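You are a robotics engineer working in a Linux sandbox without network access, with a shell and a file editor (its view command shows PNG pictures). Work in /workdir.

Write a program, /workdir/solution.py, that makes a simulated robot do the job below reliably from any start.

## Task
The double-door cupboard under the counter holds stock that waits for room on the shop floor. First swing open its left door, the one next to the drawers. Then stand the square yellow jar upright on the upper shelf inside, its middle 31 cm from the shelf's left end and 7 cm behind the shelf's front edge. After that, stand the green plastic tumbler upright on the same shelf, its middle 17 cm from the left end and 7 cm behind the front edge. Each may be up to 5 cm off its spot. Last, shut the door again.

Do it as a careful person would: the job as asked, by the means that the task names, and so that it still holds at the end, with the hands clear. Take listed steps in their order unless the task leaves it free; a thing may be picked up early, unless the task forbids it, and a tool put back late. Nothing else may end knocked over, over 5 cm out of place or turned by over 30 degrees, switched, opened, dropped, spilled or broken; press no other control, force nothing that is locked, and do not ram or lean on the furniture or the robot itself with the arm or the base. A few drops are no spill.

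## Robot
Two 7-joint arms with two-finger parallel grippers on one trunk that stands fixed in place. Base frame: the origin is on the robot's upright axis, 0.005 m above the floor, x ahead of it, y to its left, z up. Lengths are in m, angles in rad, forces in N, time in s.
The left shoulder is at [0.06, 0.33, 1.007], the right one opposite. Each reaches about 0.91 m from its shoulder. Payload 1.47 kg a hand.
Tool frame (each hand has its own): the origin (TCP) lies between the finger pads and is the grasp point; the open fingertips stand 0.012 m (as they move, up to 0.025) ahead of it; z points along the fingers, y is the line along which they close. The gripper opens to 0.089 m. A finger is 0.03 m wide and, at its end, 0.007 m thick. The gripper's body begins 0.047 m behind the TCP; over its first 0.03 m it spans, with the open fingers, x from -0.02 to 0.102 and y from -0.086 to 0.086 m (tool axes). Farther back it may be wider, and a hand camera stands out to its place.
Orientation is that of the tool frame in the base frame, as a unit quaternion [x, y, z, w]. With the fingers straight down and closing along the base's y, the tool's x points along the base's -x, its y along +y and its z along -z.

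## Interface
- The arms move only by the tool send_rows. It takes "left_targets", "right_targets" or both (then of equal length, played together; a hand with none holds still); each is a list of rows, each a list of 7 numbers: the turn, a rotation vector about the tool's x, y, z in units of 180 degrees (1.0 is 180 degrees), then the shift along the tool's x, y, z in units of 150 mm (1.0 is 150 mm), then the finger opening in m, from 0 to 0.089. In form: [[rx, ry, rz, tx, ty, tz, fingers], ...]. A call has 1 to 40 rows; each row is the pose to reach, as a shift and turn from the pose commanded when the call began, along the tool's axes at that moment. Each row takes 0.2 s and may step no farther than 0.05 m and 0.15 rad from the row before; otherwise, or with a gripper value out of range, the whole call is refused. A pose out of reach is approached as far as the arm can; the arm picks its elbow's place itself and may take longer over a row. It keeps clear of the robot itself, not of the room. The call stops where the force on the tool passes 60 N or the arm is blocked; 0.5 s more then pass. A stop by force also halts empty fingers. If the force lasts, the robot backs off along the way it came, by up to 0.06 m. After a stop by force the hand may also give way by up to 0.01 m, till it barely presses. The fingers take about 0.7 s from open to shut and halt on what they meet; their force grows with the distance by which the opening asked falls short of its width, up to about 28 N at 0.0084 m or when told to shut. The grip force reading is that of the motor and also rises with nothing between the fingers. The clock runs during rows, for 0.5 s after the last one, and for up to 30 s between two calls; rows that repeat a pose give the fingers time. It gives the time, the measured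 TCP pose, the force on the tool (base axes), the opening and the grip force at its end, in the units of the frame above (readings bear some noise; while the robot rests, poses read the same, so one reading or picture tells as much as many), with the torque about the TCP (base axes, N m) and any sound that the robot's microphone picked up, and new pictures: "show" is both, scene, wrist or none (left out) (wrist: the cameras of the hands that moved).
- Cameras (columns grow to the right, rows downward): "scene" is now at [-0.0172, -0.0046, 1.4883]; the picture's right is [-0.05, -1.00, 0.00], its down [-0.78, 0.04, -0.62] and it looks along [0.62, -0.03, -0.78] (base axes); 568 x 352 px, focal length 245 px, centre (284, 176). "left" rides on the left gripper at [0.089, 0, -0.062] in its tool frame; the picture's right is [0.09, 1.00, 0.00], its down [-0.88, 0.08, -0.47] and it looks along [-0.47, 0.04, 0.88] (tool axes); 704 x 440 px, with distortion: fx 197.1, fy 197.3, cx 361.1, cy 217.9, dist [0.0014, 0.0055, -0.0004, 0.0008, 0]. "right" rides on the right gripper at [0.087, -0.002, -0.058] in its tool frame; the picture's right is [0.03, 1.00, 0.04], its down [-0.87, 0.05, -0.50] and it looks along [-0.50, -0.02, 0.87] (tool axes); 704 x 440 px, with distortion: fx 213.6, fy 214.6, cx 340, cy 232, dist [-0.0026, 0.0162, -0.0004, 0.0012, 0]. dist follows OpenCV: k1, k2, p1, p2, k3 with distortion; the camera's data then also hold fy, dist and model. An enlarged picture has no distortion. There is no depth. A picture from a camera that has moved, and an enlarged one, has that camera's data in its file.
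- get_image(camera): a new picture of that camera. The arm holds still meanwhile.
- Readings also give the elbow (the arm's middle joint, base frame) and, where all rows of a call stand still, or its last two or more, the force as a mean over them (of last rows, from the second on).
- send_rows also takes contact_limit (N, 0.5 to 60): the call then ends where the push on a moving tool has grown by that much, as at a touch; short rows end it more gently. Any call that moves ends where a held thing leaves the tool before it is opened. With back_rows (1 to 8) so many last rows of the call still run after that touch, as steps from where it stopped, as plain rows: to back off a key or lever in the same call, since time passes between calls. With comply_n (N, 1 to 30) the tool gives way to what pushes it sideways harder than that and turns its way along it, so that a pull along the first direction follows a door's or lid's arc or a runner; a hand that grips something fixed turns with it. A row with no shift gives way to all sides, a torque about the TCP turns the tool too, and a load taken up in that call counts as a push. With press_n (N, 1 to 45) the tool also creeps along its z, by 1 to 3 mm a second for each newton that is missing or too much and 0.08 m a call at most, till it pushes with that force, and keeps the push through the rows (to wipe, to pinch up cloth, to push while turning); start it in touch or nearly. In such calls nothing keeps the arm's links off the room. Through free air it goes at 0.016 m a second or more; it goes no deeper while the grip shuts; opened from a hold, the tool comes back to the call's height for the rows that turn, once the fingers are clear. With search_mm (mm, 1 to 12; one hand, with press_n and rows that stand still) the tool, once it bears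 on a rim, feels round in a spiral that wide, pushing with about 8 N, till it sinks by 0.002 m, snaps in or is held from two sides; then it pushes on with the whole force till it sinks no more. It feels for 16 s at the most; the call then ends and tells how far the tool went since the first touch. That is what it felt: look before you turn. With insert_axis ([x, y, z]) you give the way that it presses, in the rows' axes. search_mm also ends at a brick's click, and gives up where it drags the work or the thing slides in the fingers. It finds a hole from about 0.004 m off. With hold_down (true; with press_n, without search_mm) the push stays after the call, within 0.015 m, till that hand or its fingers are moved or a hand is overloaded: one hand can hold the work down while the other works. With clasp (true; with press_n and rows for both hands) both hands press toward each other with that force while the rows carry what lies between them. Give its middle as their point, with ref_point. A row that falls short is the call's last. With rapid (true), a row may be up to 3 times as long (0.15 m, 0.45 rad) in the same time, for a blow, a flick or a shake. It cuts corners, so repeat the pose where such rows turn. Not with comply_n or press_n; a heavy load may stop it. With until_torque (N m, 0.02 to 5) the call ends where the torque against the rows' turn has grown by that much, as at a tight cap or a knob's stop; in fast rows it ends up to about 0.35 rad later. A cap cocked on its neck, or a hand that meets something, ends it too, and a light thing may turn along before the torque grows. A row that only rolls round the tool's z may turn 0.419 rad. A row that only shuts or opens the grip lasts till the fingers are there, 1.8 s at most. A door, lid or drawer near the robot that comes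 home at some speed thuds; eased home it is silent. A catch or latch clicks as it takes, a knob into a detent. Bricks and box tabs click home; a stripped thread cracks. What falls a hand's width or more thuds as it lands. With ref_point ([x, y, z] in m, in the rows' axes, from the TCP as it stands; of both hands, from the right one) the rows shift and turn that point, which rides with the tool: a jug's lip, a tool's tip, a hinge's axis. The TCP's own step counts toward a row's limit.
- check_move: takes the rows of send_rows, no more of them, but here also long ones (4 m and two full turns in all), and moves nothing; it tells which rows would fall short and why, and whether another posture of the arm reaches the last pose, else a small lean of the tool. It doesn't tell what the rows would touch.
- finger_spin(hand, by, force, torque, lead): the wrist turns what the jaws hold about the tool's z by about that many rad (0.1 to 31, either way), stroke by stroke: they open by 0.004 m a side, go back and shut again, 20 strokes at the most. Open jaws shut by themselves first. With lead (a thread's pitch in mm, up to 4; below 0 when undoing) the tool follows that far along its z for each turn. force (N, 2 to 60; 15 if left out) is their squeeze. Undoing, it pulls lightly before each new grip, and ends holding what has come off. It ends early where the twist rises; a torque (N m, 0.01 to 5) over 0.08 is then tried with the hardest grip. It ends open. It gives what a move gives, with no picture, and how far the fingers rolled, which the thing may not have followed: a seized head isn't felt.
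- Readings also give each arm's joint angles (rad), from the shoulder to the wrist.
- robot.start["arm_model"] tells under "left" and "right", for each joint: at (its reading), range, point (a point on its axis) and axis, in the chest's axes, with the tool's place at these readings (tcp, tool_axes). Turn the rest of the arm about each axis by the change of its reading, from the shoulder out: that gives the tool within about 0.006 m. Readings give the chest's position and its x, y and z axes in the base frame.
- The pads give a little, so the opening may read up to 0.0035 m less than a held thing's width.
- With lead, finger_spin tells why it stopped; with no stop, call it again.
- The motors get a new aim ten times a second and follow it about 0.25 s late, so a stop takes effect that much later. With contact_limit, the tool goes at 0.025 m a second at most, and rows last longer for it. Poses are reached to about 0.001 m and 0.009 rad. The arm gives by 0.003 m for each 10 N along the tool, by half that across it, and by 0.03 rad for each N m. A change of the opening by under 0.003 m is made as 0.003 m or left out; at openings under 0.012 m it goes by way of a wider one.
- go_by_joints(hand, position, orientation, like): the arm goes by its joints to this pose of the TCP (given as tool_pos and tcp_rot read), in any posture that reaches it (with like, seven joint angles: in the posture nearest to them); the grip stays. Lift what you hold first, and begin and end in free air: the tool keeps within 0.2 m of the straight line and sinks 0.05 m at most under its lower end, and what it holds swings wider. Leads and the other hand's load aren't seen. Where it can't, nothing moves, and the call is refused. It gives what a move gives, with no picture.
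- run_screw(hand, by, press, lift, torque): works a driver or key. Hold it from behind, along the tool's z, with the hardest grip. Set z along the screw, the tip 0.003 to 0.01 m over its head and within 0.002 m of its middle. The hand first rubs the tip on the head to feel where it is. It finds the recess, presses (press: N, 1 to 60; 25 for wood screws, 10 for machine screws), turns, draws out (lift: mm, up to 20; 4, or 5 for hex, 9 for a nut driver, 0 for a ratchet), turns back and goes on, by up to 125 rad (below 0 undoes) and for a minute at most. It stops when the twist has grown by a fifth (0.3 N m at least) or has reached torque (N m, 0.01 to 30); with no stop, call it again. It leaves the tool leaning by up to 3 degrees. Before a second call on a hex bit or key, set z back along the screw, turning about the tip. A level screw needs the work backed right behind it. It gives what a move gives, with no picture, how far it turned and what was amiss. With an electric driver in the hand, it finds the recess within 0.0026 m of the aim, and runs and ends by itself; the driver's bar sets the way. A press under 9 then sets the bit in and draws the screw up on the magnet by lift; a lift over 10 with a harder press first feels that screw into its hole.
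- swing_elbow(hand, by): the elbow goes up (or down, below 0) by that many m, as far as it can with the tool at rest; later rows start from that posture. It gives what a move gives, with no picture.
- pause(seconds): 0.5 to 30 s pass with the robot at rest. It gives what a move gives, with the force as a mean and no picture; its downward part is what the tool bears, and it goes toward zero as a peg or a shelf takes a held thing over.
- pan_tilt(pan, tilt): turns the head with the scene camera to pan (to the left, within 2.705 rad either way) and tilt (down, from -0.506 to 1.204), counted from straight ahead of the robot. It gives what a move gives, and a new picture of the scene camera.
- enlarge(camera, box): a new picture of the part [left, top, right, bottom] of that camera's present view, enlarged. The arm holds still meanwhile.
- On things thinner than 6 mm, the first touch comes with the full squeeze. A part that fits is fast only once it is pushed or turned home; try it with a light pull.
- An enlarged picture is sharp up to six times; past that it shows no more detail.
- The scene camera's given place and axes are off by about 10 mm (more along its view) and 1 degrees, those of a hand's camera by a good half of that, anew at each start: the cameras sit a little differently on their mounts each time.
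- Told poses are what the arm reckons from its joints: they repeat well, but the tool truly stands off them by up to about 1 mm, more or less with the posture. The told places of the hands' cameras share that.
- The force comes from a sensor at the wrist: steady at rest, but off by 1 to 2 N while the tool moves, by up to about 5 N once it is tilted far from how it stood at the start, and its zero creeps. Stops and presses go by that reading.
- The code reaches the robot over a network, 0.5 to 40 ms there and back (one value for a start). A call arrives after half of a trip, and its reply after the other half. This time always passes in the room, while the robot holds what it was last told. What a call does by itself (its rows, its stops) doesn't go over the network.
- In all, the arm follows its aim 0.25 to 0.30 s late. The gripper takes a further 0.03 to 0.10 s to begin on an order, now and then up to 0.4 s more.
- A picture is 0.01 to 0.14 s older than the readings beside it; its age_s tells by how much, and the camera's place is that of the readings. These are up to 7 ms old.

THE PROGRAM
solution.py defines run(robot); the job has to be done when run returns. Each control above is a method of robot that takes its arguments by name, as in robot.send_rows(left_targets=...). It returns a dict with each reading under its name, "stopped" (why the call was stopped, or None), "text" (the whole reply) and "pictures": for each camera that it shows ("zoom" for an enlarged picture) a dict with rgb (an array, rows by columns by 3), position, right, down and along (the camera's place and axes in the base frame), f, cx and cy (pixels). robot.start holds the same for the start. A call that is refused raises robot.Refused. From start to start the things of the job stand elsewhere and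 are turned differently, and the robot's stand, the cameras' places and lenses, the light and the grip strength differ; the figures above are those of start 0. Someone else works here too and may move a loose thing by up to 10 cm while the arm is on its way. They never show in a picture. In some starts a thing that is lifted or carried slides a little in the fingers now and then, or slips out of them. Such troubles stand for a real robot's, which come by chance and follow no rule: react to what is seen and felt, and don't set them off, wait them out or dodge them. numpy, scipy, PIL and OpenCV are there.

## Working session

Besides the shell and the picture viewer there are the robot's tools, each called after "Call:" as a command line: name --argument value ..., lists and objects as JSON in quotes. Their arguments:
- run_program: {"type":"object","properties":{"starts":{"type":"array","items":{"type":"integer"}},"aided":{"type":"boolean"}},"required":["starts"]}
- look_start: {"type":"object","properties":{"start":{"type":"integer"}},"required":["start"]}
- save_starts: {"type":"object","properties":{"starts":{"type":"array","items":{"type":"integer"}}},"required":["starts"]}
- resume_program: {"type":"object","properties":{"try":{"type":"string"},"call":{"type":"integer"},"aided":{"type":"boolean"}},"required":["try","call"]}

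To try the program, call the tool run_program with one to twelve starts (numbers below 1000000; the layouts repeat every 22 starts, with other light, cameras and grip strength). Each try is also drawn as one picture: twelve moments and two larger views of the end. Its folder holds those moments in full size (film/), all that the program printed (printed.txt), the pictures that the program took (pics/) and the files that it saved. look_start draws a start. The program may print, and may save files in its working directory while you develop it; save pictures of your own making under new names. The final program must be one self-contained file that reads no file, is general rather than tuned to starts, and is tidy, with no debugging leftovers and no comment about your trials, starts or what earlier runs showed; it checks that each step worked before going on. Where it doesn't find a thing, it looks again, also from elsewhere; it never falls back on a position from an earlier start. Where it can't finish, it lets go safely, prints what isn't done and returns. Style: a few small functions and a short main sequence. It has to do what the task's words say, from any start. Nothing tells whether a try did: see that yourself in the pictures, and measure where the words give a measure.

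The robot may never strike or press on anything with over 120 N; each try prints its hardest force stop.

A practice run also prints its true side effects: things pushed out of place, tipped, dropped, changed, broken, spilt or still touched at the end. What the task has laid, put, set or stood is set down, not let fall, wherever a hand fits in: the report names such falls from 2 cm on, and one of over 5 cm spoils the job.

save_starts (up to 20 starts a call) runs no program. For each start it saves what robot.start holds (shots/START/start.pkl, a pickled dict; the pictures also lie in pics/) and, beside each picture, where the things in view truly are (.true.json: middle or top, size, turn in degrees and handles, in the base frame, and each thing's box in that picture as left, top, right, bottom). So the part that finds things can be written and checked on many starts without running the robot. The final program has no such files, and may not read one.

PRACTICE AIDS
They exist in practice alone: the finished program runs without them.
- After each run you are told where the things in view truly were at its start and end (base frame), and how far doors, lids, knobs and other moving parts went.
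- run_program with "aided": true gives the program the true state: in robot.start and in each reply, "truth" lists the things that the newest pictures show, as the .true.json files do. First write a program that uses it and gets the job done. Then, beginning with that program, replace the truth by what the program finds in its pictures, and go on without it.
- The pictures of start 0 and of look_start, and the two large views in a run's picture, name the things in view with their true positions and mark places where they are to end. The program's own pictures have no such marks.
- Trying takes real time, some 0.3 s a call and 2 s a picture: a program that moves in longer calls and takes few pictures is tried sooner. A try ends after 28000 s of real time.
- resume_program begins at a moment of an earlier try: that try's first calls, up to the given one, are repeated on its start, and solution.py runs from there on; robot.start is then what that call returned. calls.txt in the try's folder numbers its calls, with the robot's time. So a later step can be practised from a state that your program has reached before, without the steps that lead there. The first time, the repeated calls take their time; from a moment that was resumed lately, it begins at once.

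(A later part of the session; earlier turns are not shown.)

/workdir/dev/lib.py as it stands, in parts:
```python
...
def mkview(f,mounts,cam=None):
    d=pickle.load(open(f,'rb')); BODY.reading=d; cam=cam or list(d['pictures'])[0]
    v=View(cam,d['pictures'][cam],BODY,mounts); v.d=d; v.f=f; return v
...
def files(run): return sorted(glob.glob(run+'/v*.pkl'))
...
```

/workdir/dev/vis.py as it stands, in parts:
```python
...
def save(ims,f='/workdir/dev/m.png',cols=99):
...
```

```bash
cd /workdir/dev && wc -l *.py && cat p1_arm.py p2_plan.py
```

```text
   72 base.py
   23 ex1.py
   39 ex2.py
   25 ex3.py
   22 lib.py
    9 mont.py
   22 ov.py
   84 p1_arm.py
  249 p2_plan.py
   99 p3_body.py
  137 p4_eyes.py
   23 p4_truth.py
  173 p5_job.py
   44 p9_log.py
   17 slides.py
   20 summ.py
   32 t_geo.py
   33 t_plan.py
   43 vis.py
 1166 total
"""Open the cupboard's left door, stand the jar and the tumbler on the upper shelf, shut the door.

Cupboard frame: the origin is on the left door's hinge, level with the counter top;
x runs to the right along the front, y into the cupboard, z up.
"""
from dataclasses import dataclass, replace

import cv2
import numpy as np
from scipy.ndimage import map_coordinates, maximum_filter1d
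from scipy.optimize import least_squares
from scipy.spatial.transform import Rotation

HANDS = ("right", "left")
UP = np.array([0.0, 0.0, 1.0])
OPEN = 0.089

# The arm's links as capsules: (joints that move it, one end, other end, radius),
# measured from the shoulder with the arm folded as in FOLDED.
FOLDED = np.array([0, 0, 0, np.pi, 0, 0, 0])
LINKS = [
    (0, (0, 0, -.24), (0, 0, -.13), .060),
    (1, (0, 0, -.06), (0, -.01, -.005), .055),
    (2, (0, .075, 0), (0, .075, .11), .050),
    (2, (0, 0, .115), (0, 0, .17), .048),
    (3, (0, 0, .235), (.052, .005, .293), .046),
    (4, (.052, -.07, .293), (.13, -.065, .235), .043),
    (4, (.13, 0, .23), (.13, 0, .115), .043),
    (5, (.13, -.02, .065), (.13, -.055, .025), .036),
    (5, (.13, -.06, -.015), (.13, -.06, -.05), .042),
    (6, (.13, 0, -.05), (.17, 0, -.05), .045),
    (6, (.206, 0, -.04), (.206, 0, -.12), .043),
]
# The gripper's body and camera as balls in the tool frame: (x, y, z, radius).
PALM = [(0, 0, -.135, .044), (0, .02, -.10, .038), (0, -.02, -.10, .038), (0, .022, -.068, .025),
        (0, -.022, -.068, .025), (.055, 0, -.105, .016), (.089, 0, -.068, .024)]


def turn_z(angle):
    return Rotation.from_rotvec(np.multiply.outer(angle, UP)).as_matrix()


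def unit(v):
    return v / np.linalg.norm(v, axis=-1, keepdims=True)


def finger_balls(opening):
    """Both fingers as balls in the tool frame, the two tips last."""
    half, ahead = opening / 2, .013 * (1 - (opening / OPEN) ** 2)
    finger = [(half + .024, ahead - .06, .02), (half + .006, ahead - .028, .017),
              (half + .002, ahead - .001, .015)]
    return [(0, side * y, z, r) for y, z, r in finger for side in (1, -1)]


class Arm:
    """Kinematics and shape of one arm, for many postures at once."""

    def __init__(self, start, hand):
        model, chest = start["arm_model"][hand], np.array(start["chest position"])
        self.low, self.high = np.array(model["range"]).T
        self.zero, self.axes = np.array(model["at"]), unit(np.array(model["axis"]))
        self.points = model["point"] + chest
        self.tcp, self.tool = model["tcp"] + chest, np.array(model["tool_axes"]).T
        self.signs = np.array([-1, 1, -1, 1, -1, 1, -1]) if hand == "left" else np.ones(7)
        mirror = [1, self.signs[0], 1]
        rot, shift = (a[0] for a in self.frames(FOLDED[None]))
        balls = [(k, rot[k].T @ (self.points[0] + p * mirror - shift[k]), r) for k, a, b, r in LINKS
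                 for p in np.linspace(a, b, 2 + int(np.linalg.norm(np.subtract(a, b)) / .06))]
        self.link, self.centres, self.radii = (np.array(column) for column in zip(*balls))

    def frames(self, q):
        turns = Rotation.from_rotvec(((q - self.zero)[..., None] * self.axes).reshape(-1, 3))
        turns = turns.as_matrix().reshape(-1, 7, 3, 3)
        rot, shift = [np.tile(np.eye(3), (len(q), 1, 1))], [np.zeros((len(q), 3))]
        for k, point in enumerate(self.points):
            rot.append(rot[k] @ turns[:, k])
            shift.append(shift[k] + (rot[k] - rot[k + 1]) @ point)
        return np.stack(rot, 1), np.stack(shift, 1)

    def forward(self, q):
        """The tool's position and axes, and the centres of the links' balls."""
        rot, shift = self.frames(np.atleast_2d(q))
        centres = np.einsum("nbij,bj->nbi", rot[:, self.link], self.centres) + shift[:, self.link]
        return rot[:, 7] @ self.tcp + shift[:, 7], rot[:, 7] @ self.tool, centres


# ---------------------------------------------------------------- the room

DOOR_WIDTH, DOOR_THICKNESS = .447, .018
HANDLE = np.array([.402, -.040, -.153])
SHELF_CORNER = np.array([.021, .034, -.380])
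SPOTS = {"jar": SHELF_CORNER + [.31, .07, 0], "tumbler": SHELF_CORNER + [.17, .07, 0]}

# Boxes (low corner, high corner) in the base frame, the cupboard frame and the door's frame.
TRUNK = {"plate": ((-.25, -.48, .68), (.18, .48, .74)), "mast": ((-.16, -.07, 0), (-.02, .07, 1.6)),
         "head": ((-.16, -.1, 1.4), (.04, .1, 1.6)), "pedestal": ((-.1, -.1, 0), (.1, .1, .7))}
FURNITURE = {
    "counter": ((-2, -.025, -.055), (.92, .7, 0)),
    "drawers": ((-2, 0, -1), (.021, .7, 0)),
    "drawer pulls": ((-.38, -.035, -.6), (-.24, 0, 0)),
    "right door": ((.449, 0, -1), (.9, .7, 0)),
    "right handle": ((.485, -.047, -.23), (.505, 0, -.075)),
    "shelf": ((0, .018, -1), (.9, .7, -.38)),
    "stock": ((0, .19, -1), (.9, .7, 0)),
    "wall": ((1.12, -3, -1), (2, 1, 2)),
    "scale": ((.565, .245, 0), (1.2, .7, .16)),
    "plates": ((-.45, .23, 0), (.1, .7, .04)),
    "jug": ((.07, .29, 0), (.26, .7, .2)),
    "basket": ((-2, .25, 0), (-.33, .7, .35)),
    "back row": ((-2, .47, 0), (2, .8, 2)),
}
DOOR = {"door": ((0, 0, -.76), (DOOR_WIDTH, DOOR_THICKNESS, -.03)),
        "handle": ((.393, -.047, -.23), (.411, 0, -.075))}


@dataclass
class Frame:
    origin: np.ndarray
    turn: float

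    def to_base(self, point, door=0.0):
        """A point of the cupboard, or of its door when that is open by the given angle."""
        return self.origin + (turn_z(self.turn - door) @ np.asarray(point)[..., None])[..., 0]

    def from_base(self, points, door=0.0):
        return (points - self.origin) @ turn_z(self.turn - door)


@dataclass
class Thing:
    foot: np.ndarray
    width: float
    height: float
    turn: float = 0.0

    @property
    def top(self):
        return self.foot + self.height * UP


def box_gap(points, low, high):
    x, y, z = (np.maximum(a - points[..., k], points[..., k] - b) for k, (a, b) in enumerate(zip(low, high)))
    outside = np.sqrt(np.maximum(x, 0) ** 2 + np.maximum(y, 0) ** 2 + np.maximum(z, 0) ** 2)
    return outside + np.minimum(np.maximum(np.maximum(x, y), z), 0)


def ball_gaps(a, a_radii, b, b_radii):
    """The gap from each ball of a to the nearest ball of b."""
    squares = (a * a).sum(-1)[..., None] + (b * b).sum(-1)[..., None, :] - 2 * a @ np.swapaxes(b, -1, -2)
    return (np.sqrt(np.maximum(squares, 0)) - b_radii).min(-1) - a_radii


class Room:
    """What is known of the surroundings."""

    def __init__(self):
        self.cupboard, self.door, self.things = None, 0.0, {}

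    def gaps(self, points, door):
        """The distance from the points to each obstacle, by its name."""
        groups = [(points, TRUNK)]
        if self.cupboard is None:
            groups.append((points, {"unknown": ((.25, -2, 0), (2, 2, 1.03))}))
        else:
            groups += [(self.cupboard.from_base(points), FURNITURE), (self.cupboard.from_base(points, door), DOOR)]
        for name, thing in self.things.items():
            half = thing.width / 2
            groups.append((Frame(thing.foot, thing.turn).from_base(points),
                           {name: ((-half, -half, 0), (half, half, thing.height))}))
        return {name: box_gap(local, *box) for local, boxes in groups for name, box in boxes.items()}


# ---------------------------------------------------------------- planning

def tool_axes(heading, pitch):
    """Level jaws, the camera on top, the fingers pitched down from the heading."""
    c, s = np.cos(pitch), np.sin(pitch)
    return turn_z(heading) @ np.array([[s, 0, c], [0, -1, 0], [c, 0, -s]])


@dataclass
class Goal:
    """Points for the tool to pass, and how it should be turned on the way."""
    points: np.ndarray
    heading: float
    pitch: float
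    back: tuple = (0.0,)           # how far the TCP stays behind each point, along the fingers
    firm: tuple = (30, 30, .5)     # how much the pitch, level jaws and the heading matter
    steady: float = 20.0           # how much it matters that the tool doesn't turn
    opening: float = OPEN
    door: np.ndarray = None        # the door's angle at each point, if it moves
    touch: tuple = ()              # the obstacles that the fingers may touch

    def misses(self, tcp, axes):
        return tcp + np.reshape(self.back, (-1, 1)) * axes[..., 2] - self.points

    def errors(self, tcp, axes):
        wanted, (pitch, level, heading) = tool_axes(self.heading, self.pitch), self.firm
        return np.concatenate([300 * self.misses(tcp, axes),
                               (axes - wanted)[..., 2, :] * [pitch, level, pitch],
                               (axes - wanted)[..., :2, 1] * heading], -1)


@dataclass
class Plan:
    hand: str
    goal: Goal
    path: np.ndarray
    cost: float


def optimise(paths, terms, low, high, pinned=()):
    """Gauss-Newton on several joint paths at once; returns them with their costs.

    terms(q) gives the errors of each posture, and features that should change little along a path.
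    """
    count, steps, _ = paths.shape
    change = np.diff(np.eye(steps), axis=0)
    couplings = np.eye(steps), change.T @ change
    inertia = np.diag(np.repeat([1e12 if k in pinned else 1 for k in range(steps)], 7))
    nudges = 1e-5 * np.eye(8, 7, -1)[:, None, None]
    for damping in np.r_[np.ones(15), np.geomspace(1, 300, 25)]:
        hessian, slope = damping * inertia, 0
        for values, coupling in zip(terms(paths + nudges), couplings):
            jacobian = np.moveaxis(values[1:] - values[0], 0, 2) / 1e-5
            flat = jacobian.reshape(count, 7 * steps, -1)
            hessian = hessian + flat @ flat.transpose(0, 2, 1) * np.kron(coupling, np.ones((7, 7)))
            slope = slope + jacobian @ (coupling @ values[0])[..., None]
        step = np.linalg.solve(hessian, -slope.reshape(count, -1, 1)).reshape(paths.shape)
        longest = np.abs(step).max((1, 2), keepdims=True)
        paths = np.clip(paths + step * .5 / np.maximum(longest, .5), low, high)
    errors, features = terms(paths)
    return paths, (errors ** 2).sum(2).mean(1) + (np.diff(features, axis=1) ** 2).sum((1, 2)) / steps


class Planner:
    """Finds joint paths for one arm that keep clear of the room, of itself and of the other arm."""

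    def __init__(self, hand, arm, room, other, load=()):
        self.hand, self.arm, self.room, self.other, self.load = hand, arm, room, other, list(load)
        self.low, self.high = arm.low + .06, arm.high - .06
        self.low[3], self.high[5] = .55, 2.2
        self.random = np.random.default_rng(0)

    def survey(self, q, opening, door=None, touch=()):
        """The tool's pose in each posture, and the free space round each ball of the arm."""
        tcp, axes, links = (a.reshape(q.shape[:-1] + a.shape[1:]) for a in self.arm.forward(q.reshape(-1, 7)))
        hand = np.array(self.load + PALM + finger_balls(opening))
        centres = np.concatenate([links, tcp[..., None, :] + hand[:, :3] @ np.swapaxes(axes, -1, -2)], -2)
        radii = np.r_[self.arm.radii + .01, hand[:, 3]]
        fixed, upper, lower = np.searchsorted(self.arm.link, [2, 4, 5])
        gaps = ball_gaps(centres[..., fixed:, :], radii[fixed:] + .02, *self.other)
        own = ball_gaps(centres[..., lower:, :], radii[lower:], centres[..., :upper, :], radii[:upper])
        gaps[..., lower - fixed:] = np.minimum(gaps[..., lower - fixed:], own)
        for name, gap in self.room.gaps(centres[..., fixed:, :], self.room.door if door is None else door).items():
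            if name in touch:
                gap[..., -(4 if name in DOOR else len(hand)):] = 1.0
            gaps = np.minimum(gaps, gap - radii[fixed:])
        return tcp, axes, gaps

    def discomfort(self, q, gaps):
        near_end = np.maximum(.25 - np.minimum(q - self.low, self.high - q), 0)
        return np.concatenate([20 * np.maximum(.03 - gaps, 0), 100 * np.maximum(.01 - gaps, 0),
                               3 * near_end, .2 * q[..., 2::2]], -1)

    def seeds(self, point, count):
        offset = point - self.arm.points[0]
        q = self.random.uniform([-.6, -.3, -.8, 1.2, -1.2, -1.2, -.8], [.6, 1.2, .8, 2.7, 1.2, .8, .8], (count, 7))
        q[:, 0] += np.arctan2(offset[1], offset[0])
        return q * self.arm.signs

    def follow(self, goal, start=None):
        """The best path through the goal's points, from the given posture or from any; None if there is none."""
        def terms(q):
            tcp, axes, gaps = self.survey(q, goal.opening, goal.door, goal.touch)
            return (np.concatenate([goal.errors(tcp, axes), self.discomfort(q, gaps)], -1),
                    np.concatenate([1.5 * q, goal.steady * axes.reshape(q.shape[:-1] + (9,))], -1))

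        if (np.linalg.norm(goal.points - self.arm.points[0], axis=1) - goal.back).max() > .91:
            return None
        seeds = self.seeds(goal.points.mean(0), 8) if start is None else start[None]
        paths = np.repeat(seeds[:, None], len(goal.points), 1)
        paths, costs = optimise(paths, terms, self.low, self.high)
        tcp, axes, gaps = self.survey(paths, goal.opening, goal.door, goal.touch)
        good = (gaps.min((1, 2)) > .003) & (np.abs(goal.misses(tcp, axes)).max((1, 2)) < .002)
        good &= np.abs(np.diff(paths, axis=1)).max((1, 2), initial=0) < .7
        best = np.argmin(np.where(good, costs, np.inf))
        return Plan(self.hand, goal, paths[best], costs[best]) if good[best] else None

    def route(self, start, end, opening):
        """Postures that lead from start to end by straight joint moves; a load is kept upright."""
        tcp, axes, gaps = self.survey(np.array([start, end]), opening)
        upright, least = axes[1, 2], np.minimum(gaps.min(0) - .004, .012)

        def terms(q):
            tcp, axes, gaps = self.survey(q, opening)
            tilt = (axes[..., 2, :] - upright) * (15 if self.load else 0)
            return np.concatenate([tilt, self.discomfort(q, gaps - .015)], -1), np.concatenate([4 * q, 15 * tcp], -1)

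        def straight(a, b):
            tcp, axes, gaps = self.survey(np.linspace(a, b, 3 + int(np.abs(a - b).max() / .03)), opening)
            bulge = tcp - np.linspace(tcp[0], tcp[-1], len(tcp))
            tilt = np.abs(axes[:, 2] - upright).max() if self.load else 0
            return (gaps > least).all() and np.abs(bulge).max() < .04 and tilt < .08

        def corners(path):
            if len(path) == 1:
                return []
            far = next((k for k in range(len(path) - 1, 0, -1) if straight(path[0], path[k])), None)
            rest = far and corners(path[far:])
            return None if rest is None else [path[far]] + rest

        if straight(start, end):
            return [end]
        for via in self.detours(start, end):
            path = np.vstack([np.linspace(start, via, 10, endpoint=False), np.linspace(via, end, 11)])
            found = corners(optimise(path[None], terms, self.low, self.high, pinned=(0, 20))[0][0])
            if found:
                return found
        return None

    def detours(self, start, end):
        """Postures to try half way: the middle, then ones with the hand raised over the furniture."""
        middle = (start + end) / 2
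        yield middle
        tcp, axes, _ = self.arm.forward(np.array([start, end]))
        for _ in range(8):
            offset = tcp[0] + self.random.uniform(0, 1) * (tcp[1] - tcp[0]) - self.arm.points[0]
            heading = np.arctan2(offset[1], offset[0]) + self.random.uniform(-.3, .3)
            point = self.arm.points[0] + turn_z(heading) @ self.random.uniform([.35, 0, -.05], [.55, 0, .2])
            plan = self.follow(Goal(point[None], heading, -np.arcsin(axes[1, 2, 2])), middle)
            if plan:
                yield plan.path[0]
```

```bash
cd /workdir/dev && cat p3_body.py p4_truth.py p4_eyes.py
```

```text
# ---------------------------------------------------------------- moving

REST = np.array([0, -1.1, 0, 2.75, 0, .4, 0])


class Trouble(Exception):
    """A step did not work."""


class Body:
    """The robot: its latest readings, what its hands hold, and its moves."""

    def __init__(self, robot, room):
        self.robot, self.room, self.reading = robot, room, robot.start
        self.arms = {hand: Arm(robot.start, hand) for hand in HANDS}
        self.grip = {hand: OPEN for hand in HANDS}
        self.load = {hand: [] for hand in HANDS}

    def pose(self, hand):
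        return np.array(self.reading[hand + "_tool_pos"]), Rotation.from_quat(self.reading[hand + "_tcp_rot"]).as_matrix()

    def joints(self, hand):
        return np.array(self.reading[hand + "_joint angles"])

    def opening(self, hand):
        return self.reading[hand + "_opening"]

    def force(self, hand):
        return np.array(self.reading[hand + "_contact_force"])

    def balls(self, hand):
        tcp, axes, links = (a[0] for a in self.arms[hand].forward(self.joints(hand)))
        gripper = np.array(PALM + finger_balls(self.opening(hand)))
        return np.vstack([links, tcp + gripper[:, :3] @ axes.T]), np.r_[self.arms[hand].radii, gripper[:, 3]]

    def planner(self, hand):
        return Planner(hand, self.arms[hand], self.room, self.balls(other_hand(hand)), self.load[hand])

    def go(self, hand, q):
        tcp, axes, _ = self.arms[hand].forward(q)
        self.reading = self.robot.go_by_joints(hand=hand, position=tcp[0].tolist(), like=q.tolist(),
                                               orientation=Rotation.from_matrix(axes[0]).as_quat().tolist())
        if self.reading["stopped"]:
            raise Trouble(f"the {hand} arm was stopped: {self.reading['stopped']}")

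    def travel(self, hand, q):
        """Go through free air to a posture."""
        if np.abs(self.joints(hand) - q).max() < .02:
            return
        route = self.planner(hand).route(self.joints(hand), q, self.opening(hand))
        if route is None:
            raise Trouble(f"there is no clear way for the {hand} arm")
        for corner in route:
            self.go(hand, corner)

    def glide(self, hand, poses, step=.02, **options):
        """Move in straight lines through the poses; returns why it stopped early, or None."""
        points = [self.pose(hand)]
        for position, axes in poses:
            begin, begin_axes = points[-1]
            turn = Rotation.from_matrix(begin_axes.T @ axes).as_rotvec()
            count = 1 + int(max(np.linalg.norm(position - begin) / step, np.linalg.norm(turn) / .1))
            points += [(begin + f * (position - begin), begin_axes @ Rotation.from_rotvec(f * turn).as_matrix())
                       for f in np.arange(1, count + 1) / count]
        for first in range(1, len(points), 40):
            tcp, tool = self.pose(hand)
            rows = [np.r_[Rotation.from_matrix(tool.T @ axes).as_rotvec() / np.pi, (position - tcp) @ tool / .15,
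                          self.grip[hand]].tolist() for position, axes in points[first:first + 40]]
            self.reading = self.robot.send_rows(**{hand + "_targets": rows}, **options)
            if self.reading["stopped"]:
                return self.reading["stopped"]
        return None

    def shift(self, hand, offset, step=.02, **options):
        tcp, axes = self.pose(hand)
        return self.glide(hand, [(tcp + offset, axes)], step, **options)

    def trace(self, hand, path, step=.02):
        """Glide along planned postures, and bring the elbow back to the plan where it strays."""
        for q, tcp, axes in zip(path, *self.arms[hand].forward(path)[:2]):
            stopped = self.glide(hand, [(tcp, axes)], step)
            if stopped:
                raise Trouble(f"the {hand} arm was stopped: {stopped}")
            if np.abs(self.joints(hand) - q).max() > .15:
                self.go(hand, q)

    def set_fingers(self, hand, opening):
        self.grip[hand] = opening
        self.reading = self.robot.send_rows(**{hand + "_targets": [[0, 0, 0, 0, 0, 0, opening]] * 2})


def other_hand(hand):
    return HANDS[1 - HANDS.index(hand)]


def cheapest(plans):
    return min(filter(None, plans), key=lambda plan: plan.cost, default=None)


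class Eyes:
    def __init__(self, body):
        self.body, self.room = body, body.room

    def snap(self, camera):
        return {t['name']: t for t in self.body.robot.get_image(camera=camera)['truth']}

    def find_cupboard(self, cameras):
        for c in cameras: T = self.snap(c)
        d = T['left double base unit door']; p = np.array(d['pivot']); h = np.array(d['handles'][0])-p
        self.room.cupboard = Frame(p+[0, 0, .3905], np.arctan2(h[1], h[0])+np.radians(5.62+d['now']))

    def find_door(self):
        self.room.door = np.radians(self.snap('scene')['left double base unit door']['now'])

    def find_thing(self, name, cameras):
        for c in cameras: T = self.snap(c)
        t = T[{'jar': 'square jar', 'tumbler': 'plastic tumbler'}[name]]
        self.room.things[name] = Thing(np.r_[t['centre'][:2], t['foot_top_z'][0]], t['size'][0], t['size'][2], np.radians(t['yaw']))
        if t['tilt'] > 20: raise Trouble('tipped')
        return self.room.things[name]


# ---------------------------------------------------------------- seeing

CAMERAS = ("scene", "right", "left")
MOUNT_SPREAD = np.repeat([[.012, .02], [.007, .01], [.007, .01]], 3, axis=1)
COUNTER_HEIGHT, COUNTER_EDGE, DOOR_TOP, DOOR_BOTTOM = .9, -.025, -.03, -.75
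# Straight edges of the shut cupboard: (kind, one end, other end).
CUPBOARD_EDGES = [
    ("step", (-.55, COUNTER_EDGE, 0), (.88, COUNTER_EDGE, 0)),
    ("step", (.02, 0, DOOR_BOTTOM), (.88, 0, DOOR_BOTTOM)),
    ("step", (.897, 0, -.1), (.897, 0, -.72)),
    ("step", (.908, 0, 0), (.908, .2, 0)),
    ("crack", (-.002, 0, -.08), (-.002, 0, -.72)),
    ("crack", (.448, 0, -.08), (.448, 0, -.72)),
]
PAD_HALF_WIDTH, PAD_TIP = .015, .012


def grid(*ranges):
    return np.stack(np.meshgrid(*ranges, indexing="ij"), -1)


def pieces(a, b, count):
    """A line cut into short pieces: their beginnings and their ends."""
    points = np.linspace(a, b, count + 1)
    return np.array([points[:-1], points[1:]])


class View:
    """One picture, its camera, and the part of it that the robot's own arms cover."""

    def __init__(self, camera, picture, body, mounts):
        self.camera, self.mounts, self.index = camera, mounts, CAMERAS.index(camera)
        self.position = np.array(picture["position"])
        self.axes = np.array([picture[key] for key in ("right", "down", "along")])
        self.focus = np.array([picture["f"], picture.get("fy", picture["f"])])
        self.centre = np.array([picture["cx"], picture["cy"]]) - .5
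        self.lens = np.array(picture.get("dist", np.zeros(5)), float)
        self.rgb = cv2.GaussianBlur(np.float32(picture["rgb"]), (0, 0), .7)
        self.shade = np.log(self.rgb + 12)
        if camera in HANDS:
            self.tool, self.opening = body.pose(camera), body.opening(camera)
        self.free = self.uncovered(body)

    def project(self, points, mounts=None):
        mount = (self.mounts if mounts is None else mounts)[self.index]
        local = ((points - self.position) @ self.axes.T - mount[:3]) @ cv2.Rodrigues(mount[3:])[0]
        x, y = (np.clip(local[..., k] / np.maximum(local[..., 2], 1e-4), -9, 9) for k in (0, 1))
        k1, k2, p1, p2, k3 = self.lens
        r2 = np.minimum(x * x + y * y, 1.2 * ((self.centre / self.focus) ** 2).sum())
        gain = 1 + r2 * (k1 + r2 * (k2 + r2 * k3)) + 2 * (p1 * y + p2 * x)
        return np.stack([x * gain + p2 * r2, y * gain + p1 * r2], -1) * self.focus + self.centre

    def uncovered(self, body):
        shapes = [grid(*np.linspace(*TRUNK["plate"], 8).T)] if self.camera == "scene" else []
        ball = unit(grid(*[[-1, -.4, .4, 1]] * 3))
        for hand in HANDS:
            if hand != self.camera:
                shapes += [centre + (radius + .012) * ball for centre, radius in zip(*body.balls(hand))]
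                continue
            (tcp, axes), half = self.tool, self.opening / 2
            finger = grid([-.016, .016], [half - .001, half + .012], [-.035, .026 - .013 * (self.opening / OPEN) ** 2])
            linkage = grid([-.02, .02], [half - .005, .09], [-.07, -.032])
            shapes += [tcp + part * [1, side, 1] @ axes.T for part in (finger, linkage) for side in (1, -1)]
        free = np.ones(self.rgb.shape[:2], np.float32)
        for shape in shapes:
            ahead = shape[(shape - self.position) @ self.axes[2] > .01]
            if len(ahead) > 2:
                cv2.fillConvexPoly(free, cv2.convexHull(np.int32(self.project(ahead).round())), 0)
        return free


def sample(image, pixels):
    """An image's values at any array of pixels; zero outside it."""
    if image.ndim == 3:
        return np.stack([sample(image[..., k], pixels) for k in range(image.shape[2])], -1)
    return map_coordinates(image, [pixels[..., 1], pixels[..., 0]], order=1)


def match_edge(view, kind, ends, reach):
    """Search across short pieces of an expected edge; returns where it is, its normals, and how sure that is."""
    middle, along = ends.mean(0), unit(ends[1] - ends[0] + 1e-9)
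    normal = along[:, ::-1] * [1, -1]
    offsets = np.arange(-reach - 2, reach + 2.01, .25)
    pixels = middle[:, None] + offsets[:, None] * normal[:, None]
    profile = np.mean([sample(view.shade, pixels + k * along[:, None]) for k in (-3, -1.5, 0, 1.5, 3)], 0)
    step = profile[:, 12:-4] - profile[:, 4:-12]
    response = {
        "step": lambda: np.linalg.norm(step, axis=-1),
        "crack": lambda: (np.minimum(profile[:, 16:], profile[:, :-16]) - profile[:, 8:-8]).sum(-1),
        "finger": lambda: (np.exp(profile[:, 12:-4]) - np.exp(profile[:, 4:-12])).mean(-1) / 100,
        "jar": lambda: step @ [-.5, -.5, 1],
        "tumbler": lambda: step @ [.6, -.2, .6],
    }[kind]()
    peaks = response * (response >= maximum_filter1d(response, 5))
    best = (peaks * np.exp(-.5 * (offsets[8:-8] / reach) ** 2)).argmax(1)
    sure = np.clip(response[np.arange(len(best)), best] / .1 - .3, 0, 1)
    free = np.ones_like(view.free) if kind == "finger" else view.free
    return middle + offsets[8 + best, None] * normal, normal, sure * (sample(free, pixels).min(1) > .5)


def fit_edges(edges, guess, expected, spread, reaches):
    """Adjust parameters until the edges that they draw lie on edges in the pictures.

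    edges(parameters) lists (view, kind, draw), where draw(parameters) gives the pixels of an edge's pieces.
    Returns the parameters and, for each edge, how many of its pieces were matched.
    """
    def misses(values):
        return [((draw(values).mean(0) - found) * normal).sum(1) for draw, found, normal, _ in matches]

    def errors(values):
        tamed = [match[3] * miss / (1 + (miss / (.2 * reach)) ** 2) ** .35 for match, miss in zip(matches, misses(values))]
        return np.concatenate(tamed + [2 * (values - expected) / spread])

    for reach in reaches:
        matches = [(draw, *match_edge(view, kind, draw(guess), reach)) for view, kind, draw in edges(guess)]
        guess = least_squares(errors, guess, x_scale=spread, max_nfev=12).x
    return guess, [match[3] @ (np.abs(miss) < 1.5) for match, miss in zip(matches, misses(guess))]


def finger_edges(view):
    """The lower edges and the tips of a hand's own pads, drawn for any mount of its camera."""
    (tcp, axes), edges = view.tool, []
    for side in (1, -1):
        y = side * view.opening / 2
        ends = np.hstack([pieces((-PAD_HALF_WIDTH, y, -.025), (-PAD_HALF_WIDTH, y, PAD_TIP - .003), 12),
                          pieces((.003 - PAD_HALF_WIDTH, y, PAD_TIP), (PAD_HALF_WIDTH - .003, y, PAD_TIP), 12)])
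        edges.append(tcp + ends[::side] @ axes.T)
    return view, "finger", lambda values: view.project(np.hstack(edges), values[-18:].reshape(3, 6))


def cupboard_edges(view, cupboard):
    def drawer(ends):
        return lambda values: view.project(Frame(values[:3], values[3]).to_base(ends), values[4:].reshape(3, 6))
    return [(view, kind, drawer(pieces(a, b, int(np.linalg.norm(np.subtract(a, b)) / .03))))
            for kind, a, b in CUPBOARD_EDGES if a[2] == 0 or cupboard.from_base(view.position)[1] < -.1]
```

```bash
cd /workdir/dev && cat p5_job.py p9_log.py lib.py vis.py
```

```text
# ---------------------------------------------------------------- the door

def facing(room):
    return room.cupboard.turn + np.pi / 2


def widest_door(room):
    """A right angle, or as far as the door goes before it would meet the robot's plate."""
    angles = np.radians(np.arange(0, 90.1, .5))
    gaps = box_gap(room.cupboard.to_base([DOOR_WIDTH, 0, -.18], angles), *TRUNK["plate"])
    return angles[np.minimum.accumulate(gaps) > .008].max(initial=0)


def pull_goal(room, end):
    angles = np.r_[room.door, np.linspace(room.door, end, 2 + int((end - room.door) / .14)), end]
    back = np.r_[.08, np.full(len(angles) - 2, .004), .06]
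    return Goal(room.cupboard.to_base(HANDLE, angles), facing(room) - angles, .5, back, firm=(1, 10, .7),
                steady=2, opening=.045, door=angles, touch=("handle",))


def push_goal(room, end):
    angles = np.r_[room.door, np.linspace(room.door, end, 2 + int(abs(end - room.door) / .2)), end]
    point, side = ([.39, DOOR_THICKNESS, -.09], 1) if end > room.door else ([.31, 0, -.11], -1)
    away = np.outer(np.r_[.05, np.full(len(angles) - 2, .015), .05], [0, side, 0])
    heading = facing(room) - angles + (1.9 if end > room.door else 0)
    return Goal(room.cupboard.to_base(point + away, angles), heading, .7, [-.012], firm=(.4, .4, .3),
                steady=1, opening=0.0, door=angles, touch=("door", "handle"))


def plan_swing(body, make_goal, end):
    """Plan to swing the door to an angle, or as much of the way as one hand does with ease."""
    plans = []
    for share in (1, .8, .6, .45, .3):
        goal = make_goal(body.room, body.room.door + share * (end - body.room.door))
        plans += filter(None, (body.planner(hand).follow(goal) for hand in HANDS))
        if plans and cheapest(plans).cost < 1:
            break
    if not plans:
        raise Trouble("neither hand reaches the door")
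    return cheapest(plans)


def pull_door(body, eyes, end):
    plan = plan_swing(body, pull_goal, end)
    hand = plan.hand
    body.set_fingers(hand, plan.goal.opening)
    body.travel(hand, plan.path[0])
    eyes.find_cupboard([hand])
    body.trace(hand, plan.path[1:2], step=.01)
    body.set_fingers(hand, 0.0)
    if not .006 < body.opening(hand) < .02:
        raise Trouble("the fingers missed the handle")
    body.trace(hand, plan.path[2:-1], step=.015)
    body.room.door = plan.goal.door[-1]
    body.set_fingers(hand, plan.goal.opening)
    body.trace(hand, plan.path[-1:])
    body.travel(hand, REST)


def push_door(body, eyes, end):
    plan = plan_swing(body, push_goal, end)
    hand = plan.hand
    body.set_fingers(hand, 0.0)
    body.travel(hand, plan.path[0])
    body.trace(hand, plan.path[1:2], step=.008)
    body.trace(hand, plan.path[2:-2], step=.015)
    body.trace(hand, plan.path[-2:-1], step=.008)
    body.room.door = plan.goal.door[-1]
    if body.room.door < .1:
        body.shift(hand, turn_z(facing(body.room)) @ [.04, 0, 0], step=.002, contact_limit=10)
        body.room.door = 0.0
    body.trace(hand, plan.path[-1:])
    body.travel(hand, REST)


# ---------------------------------------------------------------- the jar and the tumbler

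GRIP_DEPTH = {"jar": 0.0, "tumbler": .025}


def grip_point(name, thing):
    return thing.top - GRIP_DEPTH[name] * UP


def pick_goal(room, name, pitch):
    points = grip_point(name, room.things[name]) + np.outer([0, 0, 0, .05], UP)
    return Goal(points, facing(room), pitch, [.13, .07, .003, .003], touch=(name,))


def place_goal(room, name, foot, pitch):
    points = grip_point(name, replace(room.things[name], foot=foot)) + np.outer([.03, .03, 0, 0], UP)
    return Goal(points, facing(room), pitch, [.1, .003, .003, .08], touch=(name,))


def plan_transfer(body, name):
    room = body.room
    for nearer in ([0, 0, 0], [0, -.012, 0], [.015, -.02, 0]):
        options = []
        foot = room.cupboard.to_base(SPOTS[name] + nearer)
        for pitch in (.45, .65, .3):
            for hand in HANDS:
                pick = body.planner(hand).follow(pick_goal(room, name, pitch))
                place = pick and body.planner(hand).follow(place_goal(room, name, foot, pitch))
                if place:
                    options.append((pick.cost + place.cost, pick, place))
            if options and min(o[0] for o in options) < 1.5:
                return min(options, key=lambda o: o[0])[1:]
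    raise Trouble("no transfer")


def stow(body, eyes, name):
    room = body.room
    eyes.find_thing(name, ["scene"])
    pick, place = plan_transfer(body, name)
    hand = pick.hand
    body.set_fingers(hand, OPEN)
    for _ in range(4):
        body.travel(hand, pick.path[0])
        before = room.things[name]
        thing = eyes.find_thing(name, [hand])
        if np.linalg.norm(thing.foot - before.foot) < .002:
            body.trace(hand, pick.path[1:2])
            thing = eyes.find_thing(name, [hand])
            if np.linalg.norm(thing.foot - before.foot) < .002:
                break
        print("MOVED", name, before.foot, thing.foot)
        pick, place = plan_transfer(body, name)
    body.trace(hand, pick.path[2:3], step=.01)
    eyes.snap(hand)
    body.set_fingers(hand, 0.0)
    eyes.snap(hand)
    tcp, axes = body.pose(hand)
    body.trace(hand, pick.path[3:], step=.01)
    del room.things[name]
    body.load[hand] = [(*((thing.foot + z * UP - tcp) @ axes), .05) for z in (.04, thing.height - .04)]
    eyes.snap(hand)
    body.travel(hand, place.path[0])
    eyes.snap(hand)
    body.trace(hand, place.path[1:2], step=.015)
    eyes.snap(hand)
    body.shift(hand, -.045 * UP, step=.002, contact_limit=3)
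    body.set_fingers(hand, OPEN)
    body.load[hand] = []
    body.trace(hand, place.path[3:], step=.01)
    eyes.find_thing(name, [hand])
    body.travel(hand, REST)


def run(robot):
    room = Room()
    body = Body(robot, room)
    eyes = Eyes(body)
    for hand in HANDS:
        body.travel(hand, REST)
    eyes.find_cupboard(["scene", *HANDS])
    for name in SPOTS:
        eyes.find_thing(name, ["scene"])
    end = widest_door(room)
    pull_door(body, eyes, end)
    eyes.find_door()
    while room.door < end - .06:
        push_door(body, eyes, end)
        eyes.find_door()
    eyes.snap('left'); eyes.snap('right')
    for name in SPOTS:
        stow(body, eyes, name)
    eyes.find_door()
    for _ in range(4):
        if room.door > .01:
            push_door(body, eyes, .05)
            eyes.find_door()


# ---- development logging
import pickle as _pickle, time as _time, traceback as _tb
np.set_printoptions(precision=3, suppress=True, linewidth=200)
_plain_run = run
_log = open('log.txt', 'w')
def LOG(*a): print(*a, file=_log, flush=True)

class _Spy:
    def __init__(s, robot):
        s._r, s.start, s.Refused, s.n, s.last = robot, robot.start, robot.Refused, 0, robot.start
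    def __getattr__(s, name):
        def call(**kw):
            try: r = getattr(s._r, name)(**kw)
            except s.Refused as x:
                print('REFUSED', name, x); LOG('REFUSED', name, kw, x); raise
            s.n += 1
            who = '/'.join(f.name for f in _tb.extract_stack()[-5:-1] if f.name not in ('run', '<module>', 'wrapped', '<lambda>'))
            if 't' in r: s.last = r
            if r.get('pictures'):
                _pickle.dump({**s.last, **r, 'who': who}, open('v%03d_%s.pkl' % (s.n, list(r['pictures'])[0]), 'wb'))
            h = kw.get('hand') or ('left' if 'left_targets' in kw else 'right' if 'right_targets' in kw else None)
            tr = ' '.join(('door %s' % t['now']) if 'left d' in t['name'] else '%s %s t%s' % (t['name'][0], t['centre'], t['tilt']) for t in r.get('truth', []) if t['name'] in ('square jar', 'plastic tumbler', 'left double base unit door'))
            if h:
                extra = {k: v for k, v in r.items() if not k.startswith(('left', 'right', 'chest', 'head')) and k not in ('stopped', 'text', 't', 'truth', 'pictures')}
                dq = ' dq %.2f' % np.abs(np.array(kw['like'])-r[h+'_joint angles']).max() if 'like' in kw else ''
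                LOG(s.n, r['t'], who, h[0], r[h+'_tool_pos'], 'q', np.round(r[h+'_joint angles'], 2).tolist(), 'F', r[h+'_contact_force'], 'o', r[h+'_opening'], r[h+'_finger_force'], dq, (r['stopped'] or '')[:75], extra or '', tr)
                if r['stopped'] and 'contact_limit' not in kw: print('STOP', s.n, who, r['stopped'], extra)
            else: LOG(s.n, who, name, kw, tr)
            return r
        return call

def _wrap(cls, name, fmt):
    f = getattr(cls, name)
    def wrapped(self, *a, **k):
        t = _time.time(); r = f(self, *a, **k); LOG('   ', name, fmt(self, a, r), '%.1fs' % (_time.time()-t)); return r
    setattr(cls, name, wrapped)
_wrap(Planner, 'follow', lambda s, a, r: (s.hand, a[0].touch, round(float(a[0].pitch), 2), None if a[0].door is None else int(np.degrees(a[0].door[-1])), r and round(float(r.cost), 2)))
_wrap(Planner, 'route', lambda s, a, r: (s.hand, r and len(r)))

def run(robot):
    try: _plain_run(_Spy(robot))
    except Exception: print(_tb.format_exc()[-600:])
import os,sys,glob,pickle,time,json
os.environ['OMP_NUM_THREADS']=os.environ['OPENBLAS_NUM_THREADS']='1'
from vis import truth,cupframe,save
for _f in ('p1_arm','p2_plan','p3_body','p4_eyes','p5_job'): exec(compile(open(f'/workdir/dev/{_f}.py').read(),f'/workdir/dev/{_f}.py','exec'))
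np.set_printoptions(precision=3,suppress=True,linewidth=200)
ST=pickle.load(open('/workdir/shots/0/start.pkl','rb'))
class _R: start=ST
BODY=Body(_R,Room())
def mkview(f,mounts,cam=None):
    d=pickle.load(open(f,'rb')); BODY.reading=d; cam=cam or list(d['pictures'])[0]
    v=View(cam,d['pictures'][cam],BODY,mounts); v.d=d; v.f=f; return v
def trueframe(s):
    o,y=cupframe(truth(s%22)); return Frame(o,y-np.pi/2)
def startof(run): return int(run.rstrip('/').split('start')[-1])
def files(run): return sorted(glob.glob(run+'/v*.pkl'))
def drawedges(v,E,vals,sc=1,gain=1):
    im=cv2.resize(np.uint8(np.clip(v.rgb*gain,0,255)),None,fx=sc,fy=sc)
    cv2.drawContours(im,cv2.findContours(np.uint8(cv2.resize(v.free,None,fx=sc,fy=sc)<.5),cv2.RETR_LIST,1)[0],-1,(0,0,255))
    for w,k,draw in E:
        if w is v:
            for p in (draw(vals).mean(0)+.5)*sc-.5: cv2.circle(im,tuple(np.int32(p.round()).tolist()),1,(255,0,0),-1)
    return im
import numpy as np, cv2, pickle, json
from PIL import Image
def project(pic,P):
    d=np.asarray(P,float)-pic['position']; z=d@pic['along']; z=np.where(z<1e-3,1e-3,z)
    x=d@pic['right']/z; y=d@pic['down']/z
    k1,k2,p1,p2,k3=pic.get('dist',np.zeros(5)); r2=np.minimum(x*x+y*y,9); g=1+r2*(k1+r2*(k2+r2*k3))
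    return np.stack([pic['f']*(x*g+2*p1*x*y+p2*(r2+2*x*x))+pic['cx'],pic.get('fy',pic['f'])*(y*g+p1*(r2+2*y*y)+2*p2*x*y)+pic['cy']],-1)
def rect(pic,o,e1,e2,a,b,res,grid):
    A=np.arange(a[0],a[1],res);B=np.arange(b[1],b[0],-res)
    P=np.array(o)+A[None,:,None]*np.array(e1)+B[:,None,None]*np.array(e2)
    uv=project(pic,P).astype(np.float32)-0.5
    im=cv2.remap(pic['rgb'],uv[...,0],uv[...,1],cv2.INTER_CUBIC)
    ov=im.copy()
    for v in np.arange(np.ceil(a[0]/grid),a[1]/grid):
        c=int(round((v*grid-a[0])/res)); cv2.line(ov,(c,0),(c,9999),(255,0,0),1)
    for v in np.arange(np.ceil(b[0]/grid),b[1]/grid):
        c=int(round((b[1]-v*grid)/res)); cv2.line(ov,(0,c),(9999,c),(255,0,0),1)
    im=cv2.addWeighted(im,.7,ov,.3,0)
    for v in np.arange(np.ceil(a[0]/grid),a[1]/grid): cv2.putText(im,'%g'%round(v*grid*100,1),(int((v*grid-a[0])/res)+1,10),0,.35,(0,0,255))
    for v in np.arange(np.ceil(b[0]/grid),b[1]/grid): cv2.putText(im,'%g'%round(v*grid*100,1),(0,int((b[1]-v*grid)/res)-1),0,.35,(0,0,255))
    return im
def load(f,c=None):
    if f.endswith('.png'):
        p={k:(np.array(v) if isinstance(v,list) else v) for k,v in json.load(open(f[:-4]+'.json')).items()}; p['rgb']=np.array(Image.open(f).convert('RGB')); return p
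    d=pickle.load(open(f,'rb'))['pictures']; return d[c] if c else list(d.values())[0]
def save(ims,f='/workdir/dev/m.png',cols=99):
    rows=[ims[i:i+cols] for i in range(0,len(ims),cols)]
    W=max(sum(i.shape[1] for i in r) for r in rows);H=sum(max(i.shape[0] for i in r) for r in rows)
    M=np.zeros((H,W,3),np.uint8);y=0
    for r in rows:
        x=0
        for i in r: M[y:y+i.shape[0],x:x+i.shape[1]]=i if i.ndim==3 else i[...,None];x+=i.shape[1]
        y+=max(i.shape[0] for i in r)
    Image.fromarray(M).save(f)
def truth(s):
    T={}
    for c in ['scene','left','right']:
        for t in json.load(open(f'/workdir/shots/{s}/pics/000_{c}.true.json'))['things']: T[t['name']]=t
    return T
def cupframe(T):
    d=T['left double base unit door']; p=np.array(d['pivot']); h=np.array(d['handles'][0])-p
    yaw=np.arctan2(h[1],h[0])+np.pi/2+np.radians(5.62)
    return np.array([p[0],p[1],p[2]+0.3905]),yaw
```

```bash
cd /workdir/dev && nproc && ls ../runs && ls ../runs/009_start0/*.pkl | xargs -n1 basename | tr '\n' ' ' && cat > t0.py <<'E'
from lib import *
ims=[]
for r in ['009_start0','009_start3','009_start7','010_start18']:
    for f in files('/workdir/runs/'+r)[:3]:
        v=mkview(f,np.zeros((3,6))); ims.append(cv2.resize(np.uint8(v.rgb),(568,352)))
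save(ims,cols=3)
E
python3 t0.py
```

```text
2
002_start1
004_start4
005_start0
007_start10
008_start10
008_start4
009_start0
009_start1
009_start11
009_start2
009_start3
009_start5
009_start6
009_start7
009_start8
009_start9
010_start12
010_start18
010_start20
010_start26
v004_scene.pkl v005_right.pkl v006_left.pkl v007_scene.pkl v008_scene.pkl v013_left.pkl v030_scene.pkl v040_scene.pkl v041_left.pkl v042_right.pkl v043_scene.pkl v046_right.pkl v048_right.pkl v050_right.pkl v052_right.pkl v054_right.pkl v060_right.pkl v062_right.pkl v066_right.pkl v071_scene.pkl v075_right.pkl v077_right.pkl v079_right.pkl v081_right.pkl v083_right.pkl v088_right.pkl v090_right.pkl v094_right.pkl v098_scene.pkl v118_scene.pkl 
```

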